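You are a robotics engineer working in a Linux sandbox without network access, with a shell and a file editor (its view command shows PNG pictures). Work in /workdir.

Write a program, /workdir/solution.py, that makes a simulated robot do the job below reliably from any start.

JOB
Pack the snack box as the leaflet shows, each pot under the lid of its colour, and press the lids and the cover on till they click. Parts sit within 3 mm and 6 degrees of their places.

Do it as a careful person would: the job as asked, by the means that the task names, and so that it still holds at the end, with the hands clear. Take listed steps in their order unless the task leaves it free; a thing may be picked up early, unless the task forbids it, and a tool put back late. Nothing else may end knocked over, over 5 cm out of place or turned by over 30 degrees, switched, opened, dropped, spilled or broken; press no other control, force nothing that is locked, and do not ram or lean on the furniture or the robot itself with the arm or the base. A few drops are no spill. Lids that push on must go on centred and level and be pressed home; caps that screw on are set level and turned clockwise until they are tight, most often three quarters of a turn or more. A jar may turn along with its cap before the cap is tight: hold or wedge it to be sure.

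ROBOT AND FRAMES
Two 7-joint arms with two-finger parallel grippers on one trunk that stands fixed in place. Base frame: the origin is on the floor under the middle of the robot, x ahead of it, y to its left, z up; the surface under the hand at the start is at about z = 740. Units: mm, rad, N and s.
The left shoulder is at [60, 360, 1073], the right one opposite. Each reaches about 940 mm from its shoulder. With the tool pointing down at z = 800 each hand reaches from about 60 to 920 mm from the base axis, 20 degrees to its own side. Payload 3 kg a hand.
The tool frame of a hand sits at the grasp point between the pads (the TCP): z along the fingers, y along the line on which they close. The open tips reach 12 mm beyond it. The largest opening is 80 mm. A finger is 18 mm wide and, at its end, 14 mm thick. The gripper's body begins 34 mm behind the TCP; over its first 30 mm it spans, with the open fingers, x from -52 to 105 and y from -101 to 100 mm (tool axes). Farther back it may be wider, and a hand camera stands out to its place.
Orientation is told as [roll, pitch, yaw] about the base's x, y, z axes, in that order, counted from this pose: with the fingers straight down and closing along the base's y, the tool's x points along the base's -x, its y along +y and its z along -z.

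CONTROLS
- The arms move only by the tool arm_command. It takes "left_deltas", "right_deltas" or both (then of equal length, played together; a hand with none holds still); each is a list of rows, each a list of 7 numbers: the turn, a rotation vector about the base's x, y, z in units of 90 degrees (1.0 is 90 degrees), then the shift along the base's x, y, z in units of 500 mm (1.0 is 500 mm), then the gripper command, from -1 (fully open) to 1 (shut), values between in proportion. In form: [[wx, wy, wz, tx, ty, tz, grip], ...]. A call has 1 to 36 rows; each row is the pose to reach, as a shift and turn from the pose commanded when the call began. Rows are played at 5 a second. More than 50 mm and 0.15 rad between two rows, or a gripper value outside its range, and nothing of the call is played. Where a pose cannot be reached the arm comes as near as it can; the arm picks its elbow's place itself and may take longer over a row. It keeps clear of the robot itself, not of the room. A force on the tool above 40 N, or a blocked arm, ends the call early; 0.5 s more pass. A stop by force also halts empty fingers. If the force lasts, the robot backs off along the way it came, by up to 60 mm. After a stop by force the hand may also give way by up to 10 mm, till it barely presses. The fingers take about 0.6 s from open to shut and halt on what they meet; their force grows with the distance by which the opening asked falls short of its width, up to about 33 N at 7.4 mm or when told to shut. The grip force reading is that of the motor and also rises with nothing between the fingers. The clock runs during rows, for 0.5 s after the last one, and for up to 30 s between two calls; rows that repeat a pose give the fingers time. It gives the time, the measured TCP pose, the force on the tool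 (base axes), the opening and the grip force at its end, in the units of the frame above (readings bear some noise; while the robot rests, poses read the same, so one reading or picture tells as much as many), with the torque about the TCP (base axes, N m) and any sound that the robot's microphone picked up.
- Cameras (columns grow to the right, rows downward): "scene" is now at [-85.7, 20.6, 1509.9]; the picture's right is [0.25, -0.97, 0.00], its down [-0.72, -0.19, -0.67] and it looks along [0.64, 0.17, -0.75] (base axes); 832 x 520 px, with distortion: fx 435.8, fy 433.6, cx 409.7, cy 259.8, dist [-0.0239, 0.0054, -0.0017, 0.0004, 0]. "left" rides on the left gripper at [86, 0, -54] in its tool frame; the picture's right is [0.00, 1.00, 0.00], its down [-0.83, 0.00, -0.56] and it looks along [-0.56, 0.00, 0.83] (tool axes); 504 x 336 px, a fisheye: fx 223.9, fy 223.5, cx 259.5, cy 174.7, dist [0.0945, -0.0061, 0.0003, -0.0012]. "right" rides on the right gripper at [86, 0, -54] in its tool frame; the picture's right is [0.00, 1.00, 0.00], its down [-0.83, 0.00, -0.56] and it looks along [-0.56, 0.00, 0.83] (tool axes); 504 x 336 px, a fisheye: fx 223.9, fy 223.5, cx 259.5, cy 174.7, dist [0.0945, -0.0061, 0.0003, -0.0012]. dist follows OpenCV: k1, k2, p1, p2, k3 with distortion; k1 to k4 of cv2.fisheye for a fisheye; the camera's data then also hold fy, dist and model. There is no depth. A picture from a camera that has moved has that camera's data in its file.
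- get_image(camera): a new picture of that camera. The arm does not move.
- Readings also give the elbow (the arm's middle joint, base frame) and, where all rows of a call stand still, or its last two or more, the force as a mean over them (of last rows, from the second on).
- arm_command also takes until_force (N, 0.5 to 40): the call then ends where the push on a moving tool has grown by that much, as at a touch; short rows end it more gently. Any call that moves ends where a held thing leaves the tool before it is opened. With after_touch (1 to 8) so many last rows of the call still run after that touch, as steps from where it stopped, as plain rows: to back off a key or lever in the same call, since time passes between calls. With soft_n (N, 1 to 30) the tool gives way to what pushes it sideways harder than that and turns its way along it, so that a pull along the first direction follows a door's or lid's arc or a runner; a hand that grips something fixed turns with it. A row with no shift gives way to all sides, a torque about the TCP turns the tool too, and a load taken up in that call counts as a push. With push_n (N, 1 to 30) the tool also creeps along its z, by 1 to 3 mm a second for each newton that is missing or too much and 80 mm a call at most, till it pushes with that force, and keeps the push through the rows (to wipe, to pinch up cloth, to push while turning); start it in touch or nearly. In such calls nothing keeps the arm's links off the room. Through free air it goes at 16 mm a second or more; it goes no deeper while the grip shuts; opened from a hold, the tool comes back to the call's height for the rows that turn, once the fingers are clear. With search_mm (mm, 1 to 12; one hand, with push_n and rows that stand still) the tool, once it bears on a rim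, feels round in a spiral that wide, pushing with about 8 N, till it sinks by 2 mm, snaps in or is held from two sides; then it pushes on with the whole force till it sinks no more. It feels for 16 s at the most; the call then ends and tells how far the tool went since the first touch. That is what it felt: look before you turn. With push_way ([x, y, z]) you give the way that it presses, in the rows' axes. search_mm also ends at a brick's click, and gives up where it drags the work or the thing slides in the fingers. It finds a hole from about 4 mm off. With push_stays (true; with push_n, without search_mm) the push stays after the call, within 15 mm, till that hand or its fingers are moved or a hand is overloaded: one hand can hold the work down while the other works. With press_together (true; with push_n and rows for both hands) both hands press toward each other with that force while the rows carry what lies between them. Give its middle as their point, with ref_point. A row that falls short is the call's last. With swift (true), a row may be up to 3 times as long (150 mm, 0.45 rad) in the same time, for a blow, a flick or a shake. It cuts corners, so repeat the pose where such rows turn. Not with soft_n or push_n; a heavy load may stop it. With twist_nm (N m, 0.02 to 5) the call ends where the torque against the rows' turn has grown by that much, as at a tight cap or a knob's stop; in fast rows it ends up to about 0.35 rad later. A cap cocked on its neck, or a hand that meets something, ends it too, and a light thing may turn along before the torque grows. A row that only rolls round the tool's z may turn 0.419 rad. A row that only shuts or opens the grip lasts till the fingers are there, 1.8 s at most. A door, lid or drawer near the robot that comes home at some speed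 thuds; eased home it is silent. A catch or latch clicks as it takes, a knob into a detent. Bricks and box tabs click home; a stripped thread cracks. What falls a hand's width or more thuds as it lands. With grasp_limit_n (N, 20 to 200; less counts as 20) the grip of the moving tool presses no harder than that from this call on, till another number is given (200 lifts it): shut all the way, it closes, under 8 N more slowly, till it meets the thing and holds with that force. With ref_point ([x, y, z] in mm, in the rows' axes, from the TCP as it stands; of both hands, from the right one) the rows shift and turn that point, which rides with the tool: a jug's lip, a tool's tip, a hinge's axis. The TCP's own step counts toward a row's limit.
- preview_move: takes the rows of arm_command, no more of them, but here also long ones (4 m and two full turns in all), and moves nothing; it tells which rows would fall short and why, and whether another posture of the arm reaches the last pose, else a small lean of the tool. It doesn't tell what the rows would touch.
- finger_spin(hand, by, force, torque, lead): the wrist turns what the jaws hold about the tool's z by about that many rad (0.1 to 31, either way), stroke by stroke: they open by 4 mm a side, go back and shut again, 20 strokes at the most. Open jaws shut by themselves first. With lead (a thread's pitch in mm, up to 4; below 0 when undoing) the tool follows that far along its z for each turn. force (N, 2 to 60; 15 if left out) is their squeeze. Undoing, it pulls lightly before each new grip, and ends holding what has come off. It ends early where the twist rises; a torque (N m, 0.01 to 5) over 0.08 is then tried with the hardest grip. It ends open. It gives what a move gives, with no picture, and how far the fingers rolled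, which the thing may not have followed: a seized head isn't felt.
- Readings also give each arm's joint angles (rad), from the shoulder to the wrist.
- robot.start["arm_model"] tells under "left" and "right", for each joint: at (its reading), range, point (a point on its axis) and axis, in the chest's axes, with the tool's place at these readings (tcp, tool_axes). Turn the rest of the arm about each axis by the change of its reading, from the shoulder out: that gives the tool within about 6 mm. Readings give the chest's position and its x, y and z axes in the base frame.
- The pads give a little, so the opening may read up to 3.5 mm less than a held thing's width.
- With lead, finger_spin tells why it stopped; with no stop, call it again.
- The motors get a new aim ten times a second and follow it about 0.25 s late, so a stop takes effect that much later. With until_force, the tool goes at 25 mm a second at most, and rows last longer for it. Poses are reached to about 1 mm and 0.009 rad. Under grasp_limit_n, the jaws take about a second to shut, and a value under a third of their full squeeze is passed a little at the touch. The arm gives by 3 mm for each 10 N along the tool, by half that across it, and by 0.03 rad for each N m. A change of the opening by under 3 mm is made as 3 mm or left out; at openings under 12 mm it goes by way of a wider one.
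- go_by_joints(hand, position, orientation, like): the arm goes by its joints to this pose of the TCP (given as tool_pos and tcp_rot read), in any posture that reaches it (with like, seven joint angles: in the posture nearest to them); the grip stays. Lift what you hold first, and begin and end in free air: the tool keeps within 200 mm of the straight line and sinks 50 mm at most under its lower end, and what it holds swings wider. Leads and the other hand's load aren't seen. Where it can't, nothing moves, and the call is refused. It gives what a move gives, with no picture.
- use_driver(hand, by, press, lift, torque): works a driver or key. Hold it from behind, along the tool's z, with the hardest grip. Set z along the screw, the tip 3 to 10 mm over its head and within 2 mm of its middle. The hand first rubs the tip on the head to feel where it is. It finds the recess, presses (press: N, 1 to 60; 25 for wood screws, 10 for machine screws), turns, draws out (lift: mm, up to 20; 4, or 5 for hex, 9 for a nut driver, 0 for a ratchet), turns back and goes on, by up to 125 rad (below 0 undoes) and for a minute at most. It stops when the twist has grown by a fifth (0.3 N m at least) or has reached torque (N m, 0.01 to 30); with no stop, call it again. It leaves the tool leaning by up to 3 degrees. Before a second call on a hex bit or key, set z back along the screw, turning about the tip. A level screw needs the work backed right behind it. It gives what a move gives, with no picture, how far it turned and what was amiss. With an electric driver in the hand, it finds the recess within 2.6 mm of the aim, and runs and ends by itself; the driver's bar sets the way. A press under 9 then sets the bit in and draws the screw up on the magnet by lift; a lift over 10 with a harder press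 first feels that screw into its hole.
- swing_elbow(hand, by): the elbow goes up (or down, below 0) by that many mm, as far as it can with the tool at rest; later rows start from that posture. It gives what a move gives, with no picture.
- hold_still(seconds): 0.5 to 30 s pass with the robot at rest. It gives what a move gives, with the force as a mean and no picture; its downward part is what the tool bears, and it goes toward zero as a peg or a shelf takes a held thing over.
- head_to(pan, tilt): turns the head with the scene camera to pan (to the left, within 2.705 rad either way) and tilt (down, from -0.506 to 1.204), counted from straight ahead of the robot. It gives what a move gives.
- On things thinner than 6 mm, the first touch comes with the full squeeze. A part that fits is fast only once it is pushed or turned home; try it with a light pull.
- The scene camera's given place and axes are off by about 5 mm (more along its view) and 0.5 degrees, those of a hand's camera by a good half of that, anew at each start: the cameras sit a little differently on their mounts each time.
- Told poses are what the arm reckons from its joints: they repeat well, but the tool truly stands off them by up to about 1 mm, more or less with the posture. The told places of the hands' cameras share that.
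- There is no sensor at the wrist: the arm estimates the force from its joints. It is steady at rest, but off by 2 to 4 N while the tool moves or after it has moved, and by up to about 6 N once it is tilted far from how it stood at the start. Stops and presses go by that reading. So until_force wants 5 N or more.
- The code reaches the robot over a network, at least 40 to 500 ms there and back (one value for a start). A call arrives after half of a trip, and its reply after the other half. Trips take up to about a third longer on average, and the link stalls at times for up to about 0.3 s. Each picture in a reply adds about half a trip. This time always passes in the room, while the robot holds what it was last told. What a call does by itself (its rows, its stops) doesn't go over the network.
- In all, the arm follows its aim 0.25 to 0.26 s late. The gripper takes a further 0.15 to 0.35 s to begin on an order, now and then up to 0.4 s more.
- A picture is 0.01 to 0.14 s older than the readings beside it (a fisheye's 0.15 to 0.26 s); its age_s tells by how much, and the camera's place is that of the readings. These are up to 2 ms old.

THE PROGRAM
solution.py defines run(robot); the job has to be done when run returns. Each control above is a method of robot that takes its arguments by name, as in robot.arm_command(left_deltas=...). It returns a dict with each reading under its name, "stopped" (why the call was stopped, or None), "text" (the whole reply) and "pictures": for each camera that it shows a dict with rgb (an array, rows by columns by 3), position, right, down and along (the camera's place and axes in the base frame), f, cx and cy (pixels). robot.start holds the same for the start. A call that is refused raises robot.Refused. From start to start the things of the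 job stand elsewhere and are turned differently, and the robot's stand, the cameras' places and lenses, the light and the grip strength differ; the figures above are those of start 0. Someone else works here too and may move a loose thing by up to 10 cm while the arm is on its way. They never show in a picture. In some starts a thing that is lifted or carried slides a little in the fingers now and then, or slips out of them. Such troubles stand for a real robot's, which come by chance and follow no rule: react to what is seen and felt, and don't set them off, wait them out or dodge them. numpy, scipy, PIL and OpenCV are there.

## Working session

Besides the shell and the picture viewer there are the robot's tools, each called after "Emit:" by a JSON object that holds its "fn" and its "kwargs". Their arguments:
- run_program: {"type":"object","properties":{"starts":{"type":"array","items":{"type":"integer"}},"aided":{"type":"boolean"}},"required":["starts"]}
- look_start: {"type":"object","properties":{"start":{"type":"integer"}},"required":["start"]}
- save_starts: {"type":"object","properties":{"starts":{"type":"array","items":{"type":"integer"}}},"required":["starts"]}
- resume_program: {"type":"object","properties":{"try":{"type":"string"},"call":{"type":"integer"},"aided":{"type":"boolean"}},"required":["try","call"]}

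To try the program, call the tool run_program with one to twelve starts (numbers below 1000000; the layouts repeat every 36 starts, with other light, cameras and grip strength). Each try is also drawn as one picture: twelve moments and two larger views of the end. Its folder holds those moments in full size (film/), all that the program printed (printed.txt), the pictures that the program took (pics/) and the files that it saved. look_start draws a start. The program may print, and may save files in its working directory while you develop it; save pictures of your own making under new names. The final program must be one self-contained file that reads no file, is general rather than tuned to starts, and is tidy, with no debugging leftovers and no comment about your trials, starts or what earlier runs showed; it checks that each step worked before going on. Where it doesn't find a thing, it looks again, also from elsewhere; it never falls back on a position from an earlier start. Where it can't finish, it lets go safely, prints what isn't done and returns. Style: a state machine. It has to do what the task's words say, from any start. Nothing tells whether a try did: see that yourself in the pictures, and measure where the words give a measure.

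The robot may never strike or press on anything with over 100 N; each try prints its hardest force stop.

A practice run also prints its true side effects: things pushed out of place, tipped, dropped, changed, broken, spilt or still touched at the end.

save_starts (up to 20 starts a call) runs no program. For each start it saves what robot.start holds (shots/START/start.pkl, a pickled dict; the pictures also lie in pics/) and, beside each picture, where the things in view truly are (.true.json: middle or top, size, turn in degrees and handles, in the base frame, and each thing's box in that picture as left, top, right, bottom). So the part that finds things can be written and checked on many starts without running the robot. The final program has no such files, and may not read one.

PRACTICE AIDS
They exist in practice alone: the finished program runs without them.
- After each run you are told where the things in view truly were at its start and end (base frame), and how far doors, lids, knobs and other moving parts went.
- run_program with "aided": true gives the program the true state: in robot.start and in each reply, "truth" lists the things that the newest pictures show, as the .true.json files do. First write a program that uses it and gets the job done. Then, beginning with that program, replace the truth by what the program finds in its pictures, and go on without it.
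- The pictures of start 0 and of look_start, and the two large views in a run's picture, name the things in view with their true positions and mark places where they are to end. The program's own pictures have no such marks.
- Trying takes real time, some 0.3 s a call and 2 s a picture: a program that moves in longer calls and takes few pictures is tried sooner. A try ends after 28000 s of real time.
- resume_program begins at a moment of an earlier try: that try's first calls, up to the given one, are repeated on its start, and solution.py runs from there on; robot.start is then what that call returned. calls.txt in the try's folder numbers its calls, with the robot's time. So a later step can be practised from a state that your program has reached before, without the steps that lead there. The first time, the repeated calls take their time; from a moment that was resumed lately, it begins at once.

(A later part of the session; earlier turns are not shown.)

Emit:
{"fn": "run_program", "kwargs": {"starts": [0,12,9,17,24,28], "aided": true}}

```text
start 0: the program ran to its end; ended at 2082 s after 1011 calls; force stops 0; side effects: none; picture: runs/023_start0/film.png
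truly, at the start (base frame, mm): teal snack box middle [617.0, 211.0, 757.0], turned -94.0 degrees; white divider middle [751.0, 222.0, 759.0], turned -84.0 degrees; yellow divider middle [795.0, 227.0, 759.0], turned -84.0 degrees; ice pack middle [808.0, 382.0, 763.0], turned 19.0 degrees; green toddler spoon middle [904.0, 605.0, 746.0], turned -136.0 degrees; orange toddler fork middle [800.0, 585.0, 746.0], turned -173.0 degrees; red snack pot middle [705.0, -218.0, 762.0], turned 54.0 degrees; green snack pot middle [832.0, -81.0, 762.0], turned 99.0 degrees; yellow snack pot middle [824.0, 77.0, 762.0], turned 81.0 degrees; purple snack pot middle [474.0, 62.0, 762.0], turned -39.0 degrees; red pot lid middle [478.0, 153.0, 745.0], turned -178.0 degrees; green pot lid middle [818.0, -249.0, 745.0], turned -178.0 degrees; yellow pot lid middle [704.0, -32.0, 745.0], turned -115.0 degrees; purple pot lid middle [510.0, -201.0, 745.0], turned -136.0 degrees; snack box cover middle [593.0, 460.0, 776.0], turned -172.0 degrees; small drainer middle [773.0, 224.0, 746.0], turned -84.0 degrees
truly, at the end (base frame, mm): teal snack box middle [620.0, 218.0, 757.0], turned -94.0 degrees; white divider middle [623.0, 267.0, 759.0], turned 86.0 degrees; yellow divider middle [623.0, 267.0, 759.0], turned -4.0 degrees; ice pack middle [617.0, 187.0, 767.0], turned -94.0 degrees; green toddler spoon middle [616.0, 155.0, 774.0], turned 86.0 degrees; orange toddler fork middle [614.0, 122.0, 774.0], turned 86.0 degrees; red snack pot middle [657.0, 297.0, 766.0], turned -97.0 degrees; green snack pot middle [652.0, 233.0, 766.0], turned 119.0 degrees; yellow snack pot middle [595.0, 301.0, 766.0], turned 107.0 degrees; purple snack pot middle [590.0, 236.0, 766.0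], turned -13.0 degrees; red pot lid middle [657.0, 297.0, 786.0], turned 173.0 degrees; green pot lid middle [652.0, 233.0, 786.0], turned 178.0 degrees; yellow pot lid middle [595.0, 301.0, 786.0], turned -81.0 degrees; purple pot lid middle [590.0, 236.0, 786.0], turned -85.0 degrees; snack box cover middle [620.0, 218.0, 795.0], turned 86.0 degrees
The box is packed and closed.

start 12: the program ran to its end; ended at 1853 s after 871 calls; force stops 0; side effects: none; picture: runs/023_start12/film.png
truly, at the start (base frame, mm): teal snack box middle [512.0, 128.0, 757.0], turned 108.0 degrees; white divider middle [663.0, 24.0, 759.0], turned -102.0 degrees; yellow divider middle [706.0, 15.0, 759.0], turned -102.0 degrees; ice pack middle [747.0, 235.0, 763.0], turned -2.0 degrees; green toddler spoon middle [635.0, 448.0, 746.0], turned -24.0 degrees; orange toddler fork middle [824.0, 463.0, 746.0], turned 25.0 degrees; red snack pot middle [492.0, -56.0, 762.0], turned 103.0 degrees; green snack pot middle [753.0, -201.0, 762.0], turned 69.0 degrees; yellow snack pot middle [456.0, -144.0, 762.0], turned -141.0 degrees; purple snack pot middle [398.0, -253.0, 762.0], turned 120.0 degrees; red pot lid middle [706.0, -312.0, 745.0], turned -8.0 degrees; green pot lid middle [683.0, -116.0, 745.0], turned 2.0 degrees; yellow pot lid middle [885.0, -175.0, 745.0], turned 60.0 degrees; purple pot lid middle [561.0, -240.0, 745.0], turned 79.0 degrees; snack box cover middle [482.0, 425.0, 776.0], turned 75.0 degrees; small drainer middle [684.0, 20.0, 746.0], turned -102.0 degrees
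truly, at the end (base frame, mm): teal snack box middle [513.0, 124.0, 757.0], turned 108.0 degrees; white divider middle [528.0, 78.0, 759.0], turned -72.0 degrees; yellow divider middle [528.0, 78.0, 759.0], turned -162.0 degrees; ice pack middle [505.0, 154.0, 767.0], turned -72.0 degrees; green toddler spoon middle [490.0, 183.0, 774.0], turned -72.0 degrees; orange toddler fork middle [482.0, 214.0, 774.0], turned 108.0 degrees; red snack pot middle [509.0, 37.0, 766.0], turned 103.0 degrees; green snack pot middle [488.0, 98.0, 766.0], turned -11.0 degrees; yellow snack pot middle [568.0, 58.0, 766.0], turned 153.0 degrees; purple snack pot middle [548.0, 119.0, 766.0], turned -155.0 degrees; red pot lid middle [509.0, 37.0, 786.0], turned 2.0 degrees; green pot lid middle [488.0, 98.0, 786.0], turned 5.0 degrees; yellow pot lid middle [568.0, 58.0, 786.0], turned 49.0 degrees; purple pot lid middle [548.0, 119.0, 786.0], turned 165.0 degrees; snack box cover middle [513.0, 124.0, 795.0], turned 108.0 degrees
The box is packed and closed.

start 9: the program ran to its end; ended at 1473 s after 711 calls; force stops 0; side effects: none; picture: runs/023_start9/film.png
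truly, at the start (base frame, mm): teal snack box middle [495.0, 262.0, 757.0], turned 116.0 degrees; white divider middle [693.0, 129.0, 759.0], turned -97.0 degrees; yellow divider middle [737.0, 124.0, 759.0], turned -97.0 degrees; ice pack middle [734.0, 334.0, 763.0], turned -69.0 degrees; green toddler spoon middle [881.0, 438.0, 746.0], turned -16.0 degrees; orange toddler fork middle [788.0, 546.0, 746.0], turned 6.0 degrees; red snack pot middle [575.0, -28.0, 762.0], turned 101.0 degrees; green snack pot middle [451.0, 19.0, 762.0], turned 175.0 degrees; yellow snack pot middle [580.0, 71.0, 762.0], turned -92.0 degrees; purple snack pot middle [561.0, -308.0, 762.0], turned -102.0 degrees; red pot lid middle [794.0, -275.0, 745.0], turned -63.0 degrees; green pot lid middle [692.0, -227.0, 745.0], turned 78.0 degrees; yellow pot lid middle [734.0, -31.0, 745.0], turned -126.0 degrees; purple pot lid middle [553.0, -119.0, 745.0], turned -86.0 degrees; snack box cover middle [598.0, 562.0, 776.0], turned -173.0 degrees; small drainer middle [715.0, 126.0, 746.0], turned -97.0 degrees
truly, at the end (base frame, mm): teal snack box middle [496.0, 257.0, 757.0], turned 116.0 degrees; white divider middle [518.0, 213.0, 759.0], turned -64.0 degrees; yellow divider middle [517.0, 213.0, 759.0], turned 26.0 degrees; ice pack middle [483.0, 285.0, 767.0], turned 116.0 degrees; green toddler spoon middle [470.0, 316.0, 774.0], turned 116.0 degrees; orange toddler fork middle [455.0, 343.0, 774.0], turned 116.0 degrees; red snack pot middle [504.0, 169.0, 766.0], turned 105.0 degrees; green snack pot middle [475.0, 229.0, 766.0], turned -174.0 degrees; yellow snack pot middle [559.0, 195.0, 766.0], turned -119.0 degrees; purple snack pot middle [533.0, 256.0, 766.0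], turned 173.0 degrees; red pot lid middle [504.0, 169.0, 786.0], turned -50.0 degrees; green pot lid middle [475.0, 229.0, 786.0], turned 95.0 degrees; yellow pot lid middle [559.0, 195.0, 786.0], turned -130.0 degrees; purple pot lid middle [533.0, 256.0, 786.0], turned -14.0 degrees; snack box cover middle [496.0, 257.0, 795.0], turned 116.0 degrees
The box is packed and closed.

start 17: the program ran to its end; ended at 617 s after 308 calls; force stops 0; side effects: none; picture: runs/023_start17/film.png
truly, at the start (base frame, mm): teal snack box middle [459.0, 129.0, 757.0], turned -153.0 degrees; white divider middle [691.0, 37.0, 759.0], turned -69.0 degrees; yellow divider middle [732.0, 53.0, 759.0], turned -69.0 degrees; ice pack middle [923.0, 385.0, 763.0], turned -118.0 degrees; green toddler spoon middle [673.0, 310.0, 746.0], turned -10.0 degrees; orange toddler fork middle [888.0, 507.0, 746.0], turned 64.0 degrees; red snack pot middle [648.0, -285.0, 762.0], turned -64.0 degrees; green snack pot middle [456.0, -213.0, 762.0], turned 70.0 degrees; yellow snack pot middle [742.0, 161.0, 762.0], turned -172.0 degrees; purple snack pot middle [572.0, -163.0, 762.0], turned -79.0 degrees; red pot lid middle [904.0, -261.0, 745.0], turned 52.0 degrees; green pot lid middle [567.0, -36.0, 745.0], turned 159.0 degrees; yellow pot lid middle [414.0, -104.0, 745.0], turned 7.0 degrees; purple pot lid middle [696.0, -143.0, 745.0], turned 140.0 degrees; snack box cover middle [494.0, 413.0, 776.0], turned -61.0 degrees; small drainer middle [711.0, 45.0, 746.0], turned -69.0 degrees
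truly, at the end (base frame, mm): teal snack box middle [459.0, 129.0, 757.0], turned -154.0 degrees; white divider middle [502.0, 151.0, 759.0], turned -154.0 degrees; yellow divider middle [502.0, 151.0, 759.0], turned -63.0 degrees; ice pack middle [430.0, 116.0, 767.0], turned 26.0 degrees; green toddler spoon middle [703.0, 301.0, 746.0], turned -37.0 degrees; orange toddler fork middle [888.0, 507.0, 746.0], turned 64.0 degrees; red snack pot middle [648.0, -285.0, 762.0], turned -64.0 degrees; green snack pot middle [456.0, -213.0, 762.0], turned 70.0 degrees; yellow snack pot middle [742.0, 161.0, 762.0], turned -172.0 degrees; purple snack pot middle [572.0, -163.0, 762.0], turned -79.0 degrees; red pot lid middle [904.0, -261.0, 745.0], turned 52.0 degrees; green pot lid middle [567.0, -36.0, 745.0], turned 159.0 degrees; yellow pot lid middle [414.0, -104.0, 745.0], turned 7.0 degrees; purple pot lid middle [696.0, -143.0, 745.0], turned 140.0 degrees; snack box cover middle [485.0, 410.0, 776.0], turned -64.0 degrees
The hand couldn't be parked.
Not done: spoon, fork, red pot, green pot, yellow pot, purple pot, red lid, green lid, yellow lid, purple lid, cover

start 24: the program ran to its end; ended at 1716 s after 734 calls; force stops 1, the hardest at 40 N; side effects: none; picture: runs/023_start24/film.png
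truly, at the start (base frame, mm): teal snack box middle [504.0, 7.0, 757.0], turned -126.0 degrees; white divider middle [701.0, 23.0, 759.0], turned -65.0 degrees; yellow divider middle [741.0, 41.0, 759.0], turned -65.0 degrees; ice pack middle [777.0, 193.0, 763.0], turned 156.0 degrees; green toddler spoon middle [912.0, 284.0, 746.0], turned -94.0 degrees; orange toddler fork middle [725.0, 328.0, 746.0], turned -1.0 degrees; red snack pot middle [365.0, -221.0, 762.0], turned -111.0 degrees; green snack pot middle [568.0, -231.0, 762.0], turned 161.0 degrees; yellow snack pot middle [682.0, -243.0, 762.0], turned 43.0 degrees; purple snack pot middle [458.0, -243.0, 762.0], turned -15.0 degrees; red pot lid middle [880.0, -329.0, 745.0], turned 159.0 degrees; green pot lid middle [747.0, -131.0, 745.0], turned 44.0 degrees; yellow pot lid middle [776.0, -353.0, 745.0], turned -131.0 degrees; purple pot lid middle [604.0, -427.0, 745.0], turned -132.0 degrees; snack box cover middle [528.0, 290.0, 776.0], turned -156.0 degrees; small drainer middle [721.0, 32.0, 746.0], turned -65.0 degrees
truly, at the end (base frame, mm): teal snack box middle [502.0, 3.0, 757.0], turned -126.0 degrees; white divider middle [530.0, 43.0, 759.0], turned -126.0 degrees; yellow divider middle [531.0, 42.0, 759.0], turned 143.0 degrees; ice pack middle [484.0, -22.0, 767.0], turned -126.0 degrees; green toddler spoon middle [464.0, -48.0, 774.0], turned 54.0 degrees; orange toddler fork middle [446.0, -76.0, 774.0], turned -126.0 degrees; red snack pot middle [576.0, 51.0, 766.0], turned -110.0 degrees; green snack pot middle [537.0, -2.0, 766.0], turned 169.0 degrees; yellow snack pot middle [524.0, 89.0, 766.0], turned 88.0 degrees; purple snack pot middle [486.0, 36.0, 766.0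], turned 16.0 degrees; red pot lid middle [576.0, 51.0, 786.0], turned -160.0 degrees; green pot lid middle [537.0, -2.0, 786.0], turned 73.0 degrees; yellow pot lid middle [524.0, 89.0, 786.0], turned -78.0 degrees; purple pot lid middle [486.0, 36.0, 786.0], turned -148.0 degrees; snack box cover middle [502.0, 3.0, 795.0], turned 54.0 degrees
The box is packed and closed.

start 28: the program ran to its end; ended at 1704 s after 827 calls; force stops 0; side effects: none; picture: runs/023_start28/film.png
truly, at the start (base frame, mm): teal snack box middle [523.0, 225.0, 757.0], turned -3.0 degrees; white divider middle [614.0, 7.0, 759.0], turned -77.0 degrees; yellow divider middle [657.0, 17.0, 759.0], turned -77.0 degrees; ice pack middle [952.0, 368.0, 763.0], turned -118.0 degrees; green toddler spoon middle [780.0, 461.0, 746.0], turned -162.0 degrees; orange toddler fork middle [749.0, 193.0, 746.0], turned -140.0 degrees; red snack pot middle [686.0, -234.0, 762.0], turned -156.0 degrees; green snack pot middle [434.0, -9.0, 762.0], turned 0.0 degrees; yellow snack pot middle [682.0, -351.0, 762.0], turned 137.0 degrees; purple snack pot middle [790.0, -241.0, 762.0], turned 49.0 degrees; red pot lid middle [621.0, -110.0, 745.0], turned -75.0 degrees; green pot lid middle [733.0, -143.0, 745.0], turned 158.0 degrees; yellow pot lid middle [475.0, -174.0, 745.0], turned -144.0 degrees; purple pot lid middle [485.0, -274.0, 745.0], turned 157.0 degrees; snack box cover middle [608.0, 480.0, 776.0], turned -105.0 degrees; small drainer middle [636.0, 12.0, 746.0], turned -77.0 degrees
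truly, at the end (base frame, mm): teal snack box middle [520.0, 221.0, 757.0], turned -3.0 degrees; white divider middle [471.0, 224.0, 759.0], turned 177.0 degrees; yellow divider middle [471.0, 224.0, 759.0], turned -93.0 degrees; ice pack middle [551.0, 220.0, 767.0], turned -3.0 degrees; green toddler spoon middle [583.0, 217.0, 774.0], turned -3.0 degrees; orange toddler fork middle [615.0, 217.0, 774.0], turned -3.0 degrees; red snack pot middle [440.0, 255.0, 766.0], turned -115.0 degrees; green snack pot middle [506.0, 253.0, 766.0], turned -170.0 degrees; yellow snack pot middle [437.0, 195.0, 766.0], turned -171.0 degrees; purple snack pot middle [502.0, 191.0, 766.0], turned 154.0 degrees; red pot lid middle [440.0, 255.0, 786.0], turned -41.0 degrees; green pot lid middle [506.0, 253.0, 786.0], turned -123.0 degrees; yellow pot lid middle [437.0, 195.0, 786.0], turned -82.0 degrees; purple pot lid middle [502.0, 191.0, 786.0], turned 113.0 degrees; snack box cover middle [520.0, 221.0, 795.0], turned -3.0 degrees
The box is packed and closed.
```

```bash
cd /workdir; python3 dev/sum.py 023 | grep -vE "^  \w+: (PA[lr]\S* ins )?(ST\S+ -?[01] sta -?[01] fin (unw )?loc\+ )?PA[lr]\S* -?[01] DROP rec fin (unw )?loc\+[0-9/]+ (unw )?loc\+[0-9/]+ (FE[lr] fee 0 )?PA[lr]\S* -?[01] ins -?[0-9] (pre -?[0-9] snap\S+ )?0\.[0-9]+ $"
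```

```text
023_start0 
  wd: sur PAl 0 DROP rec fin PAllean1 -0 han ins 25 23 3 3 rec fin PAl unw -0 ins 0 -0 0.12 
  yd: PAl -0 DROP rec fin loc+100/99 loc+100/99 PAllean13 0 han unw ins 24 22 3 3 rec fin loc+ PAl unw -1 ins 30 15 0 0 0.09 
  ip: PAl 0 DROP rec fin loc+84/83 loc+83/83 PAllean22 0 han sta unw 1 fin loc+ PAl unw -0 ins 1 0.39 
  spo: DRllean43 dra -0 fin loc+ STllean41 0 sta -0 fin loc+ PAl 0 DROP rec fin loc+15/165 loc+12/165 PAllean12 -0 ins 2 0.57 
  rp: STr -0 sta -0 fin unw loc+ PAl 0 DROP rec fin loc+180/180 loc+180/180 PAl -0 han sta -1 fin loc+ PAl -0 ins -0 0.13 
  gl: STr 0 sta -0 fin loc+ PAl 0 DROP rec fin loc+180/0 loc+0/0 FEl fee 1 PAl 0 ins 2 pre 2 snap@22.2 0.38 
  pl: PAl -0 DROP rec fin loc+0/0 loc+180/0 FEr fee 1 PAl -0 SLIP rec fin loc+180/0 loc+180/0 FEr fee 1 PAl 0 ins 2 pre 2 snap@19.4 0.18 
  cov: PAl ins INSPECT spoon False misfit 0.87 true [2.5 0.0 0.0] yaw 1 tilt 180 
  spo: DRl unw dra -0 fin loc- loc+23/158 loc+22/158 PAllean22 0 ins -0 0.40 
  cov: PAl ins INSPECT fork False misfit 0.92 true [1.8 -1.1 0.0] yaw 0 tilt 180 INSPECT red lid False misfit 0.80 true [0.8 -2.6 0.0] yaw 0 tilt 0 
  rl: PAl 0 nud -0 0.19 
  Non: fin real 1713 cpu 108
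023_start12 
  yd: PAl 0 DROP rec fin loc+91/88 loc+89/88 PAllean19 0 han SLIP rec fin loc+90/90 loc+90/90 PAr 1 han unw ins 14 5 5 0.17 
  ip: PAl -0 DROP rec fin loc+90/90 loc+90/90 PAl 0 han sta REFUSED go_by_joints it found no way there; nothing moved rec sta REFUSED go_by_joints it found no way there; nothing moved rec sta REFUSED go_by_joints it found no way there; nothing moved rec sta REFUSED go_by_joints it found no way there; nothing moved rec sta REFUSED go_by_joints it found no way there; nothing moved rec sta REFUSED go_by_joints it found 
  spo: PAl -0 DROP rec fin loc+0/180 loc+0/180 PAl unw -0 ins -0 0.30 
  rp: PAr 0 SLIP rec fin loc+0/0 loc+0/0 PAr unw -0 ins 0 0.66 
  gp: PAr 0 DROP rec fin loc+180/180 loc+180/180 PAr 0 han sta unw -0 fin loc+ PAr -0 ins 0 0.46 
  yp: PAr 0 DROP rec fin loc+85/86 loc+85/86 PAr 0 han sta -3 fin loc+ PAr unw 0 ins -0 0.53 
  rl: PAr 0 DROP rec fin loc+0/0 loc+180/0 FEr fee 1 PAr -0 ins 2 pre 2 snap@16.5 BAD 0.72 PAllean1 0 nud 0 0.18 
  gl: PAr 0 ins 3 pre 2 snap@13.2 BAD 0.99 PAllean1 0 nud 1 0.39 
  yl: STrlean30 0 sta 0 fin loc+ PAr -0 DROP rec fin loc+0/0 loc+180/0 FEr fee 1 PAr -0 ins 2 pre 2 snap@20.1 0.41 
  Non: fin real 1508 cpu 73
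023_start17 
  wd: sur PAl 0 DROP rec fin PAl -0 ins -0 -0 0.06 
  yd: PAl -0 DROP rec fin loc+0/0 loc+0/0 PAl 0 ins -1 -1 0.11 
  ip: STllean30 -0 sta 0 fin loc+ PAl -0 DROP rec fin loc+90/90 loc+90/90 PAllean30 1 han sta -3 fin loc+ PAr 0 ins -0 0.41 
  spo: PAl rec fin rec fin rec fin rec fin rec fin rec fin rec fin rec fin rec fin rec fin rec fin rec fin rec fin rec fin rec fin rec fin rec fin rec fin rec fin rec fin rec fin rec fin rec fin rec fin rec fin rec fin rec fin rec fin fin real 442 cpu 21
023_start24 
  wd: sur loc- loc- PAl -0 DROP rec fin PAl -0 ins 2 2 0.14 
  yd: PAl -0 DROP rec fin loc+90/90 loc+90/90 DRl dra -0 STOP#135(the force on the tool pa) fin loc+90/90 loc+90/90 PAr -0 han unw ins 3 3 0.10 
  spo: STllean30 0 sta 12 fin loc- loc+1/0 loc+1/0 PAllean1 -1 DROP rec fin loc+17/156 loc+17/156 PAllean17 0 ins 0 unw 0.11 
  for: fin loc- loc- loc+ PAl fin loc+ PAl -0 ins -0 0.47 
  rl: STrlean15 1 sta 0 fin loc+ PAr -0 DROP rec fin loc+0/0 loc+180/0 FEr fee 1 PAr 0 ins 5 pre 2 snap@25.8 BAD 1.41 PAllean1 0 nud 0 0.41 
  gl: PAr 0 DROP rec fin loc+180/0 loc+180/0 FEr fee 1 PAr -0 ins 1 pre 2 snap@17.3 0.47 
  yl: PAr -0 DROP rec fin loc+180/0 loc+180/0 FEr fee 1 PAr 0 ins 2 pre 2 snap@15.9 0.36 
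  pl: PAr -0 DROP rec fin loc+0/0 loc+180/0 FEr fee 1 PAr 0 ins 2 pre 2 snap@19.0 0.43 
  Non: fin real 1336 cpu 58
023_start28 
  wd: sur PAl -0 DROP rec fin PAl 0 han unw ins 18 3 0 BAD 3.07 PAllean10 1 ins 19 -2 -2 0.14 
  yd: PAl -0 DROP rec fin loc+90/70 loc+70/70 DRl dra -1 fin loc+117/118 loc+116/118 DRllean14 dra -3 fin loc+90/99 loc+90/99 PAr -0 han unw ins 22 16 12 9 9 27 12 9 9 16 3 -4 0.07 
  for: PAl -1 ins -0 BAD 0.82 PAl -0 ins -0 0.06 
  gp: PAl 0 DROP rec fin loc+85/86 loc+85/86 PAl -0 han sta -1 fin loc+ PAl 0 ins 0 0.40 
  pp: PAr -0 DROP rec fin loc+0/0 loc- loc+0/0 unw loc+0/0 PAl 0 ins -1 0.20 
  yl: PAr -0 DROP rec fin loc+180/180 loc+0/180 FEl fee -6 PAl -0 han sta -1 fin loc+ PAl 0 ins 2 pre 1 snap@16.4 0.14 
  pl: PAr -0 DROP rec fin loc+180/0 loc+0/0 FEr fee 1 PAr -1 ins 2 pre 2 snap@19.2 0.39 
  cov: PAl ins unw PAl -0 DROP rec fin loc+22/22 loc+21/22 PAllean21 -0 ins 1 pre 1 snap@19.4 0.33 
  Non: fin real 1423 cpu 61
023_start9 
  wd: sur PAl 0 DROP rec fin PAl 0 han ins 19 -2 -2 0.12 
  yd: PAl unw -0 DROP rec fin loc+90/90 unw loc+90/90 PAl 0 han unw ins 30 15 -0 -0 0.09 
  ip: PAl unw -0 DROP rec fin loc+89/89 loc+91/89 PAllean18 0 han sta unw 0 fin loc+ PAl 0 ins 1 0.19 
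  pp: PAr -0 DROP rec fin loc+85/86 loc+85/86 PAr 0 han sta -1 fin loc+ PAl 0 ins 1 0.74 
  rl: PAr unw -0 DROP rec fin loc+0/0 loc+180/0 FEr fee 1 PAr -0 ins 8 pre 3 snap@19.3 0.52 
  yl: PAr 0 ins 2 pre 2 snap@16.2 BAD 0.63 PAllean1 0 nud 0 0.53 
  pl: PAl 0 DROP rec fin loc+0/0 loc+0/0 FEr fee 0 PAl unw 0 ins 2 pre 2 snap@15.6 0.53 
  Non: fin real 1208 cpu 50
```

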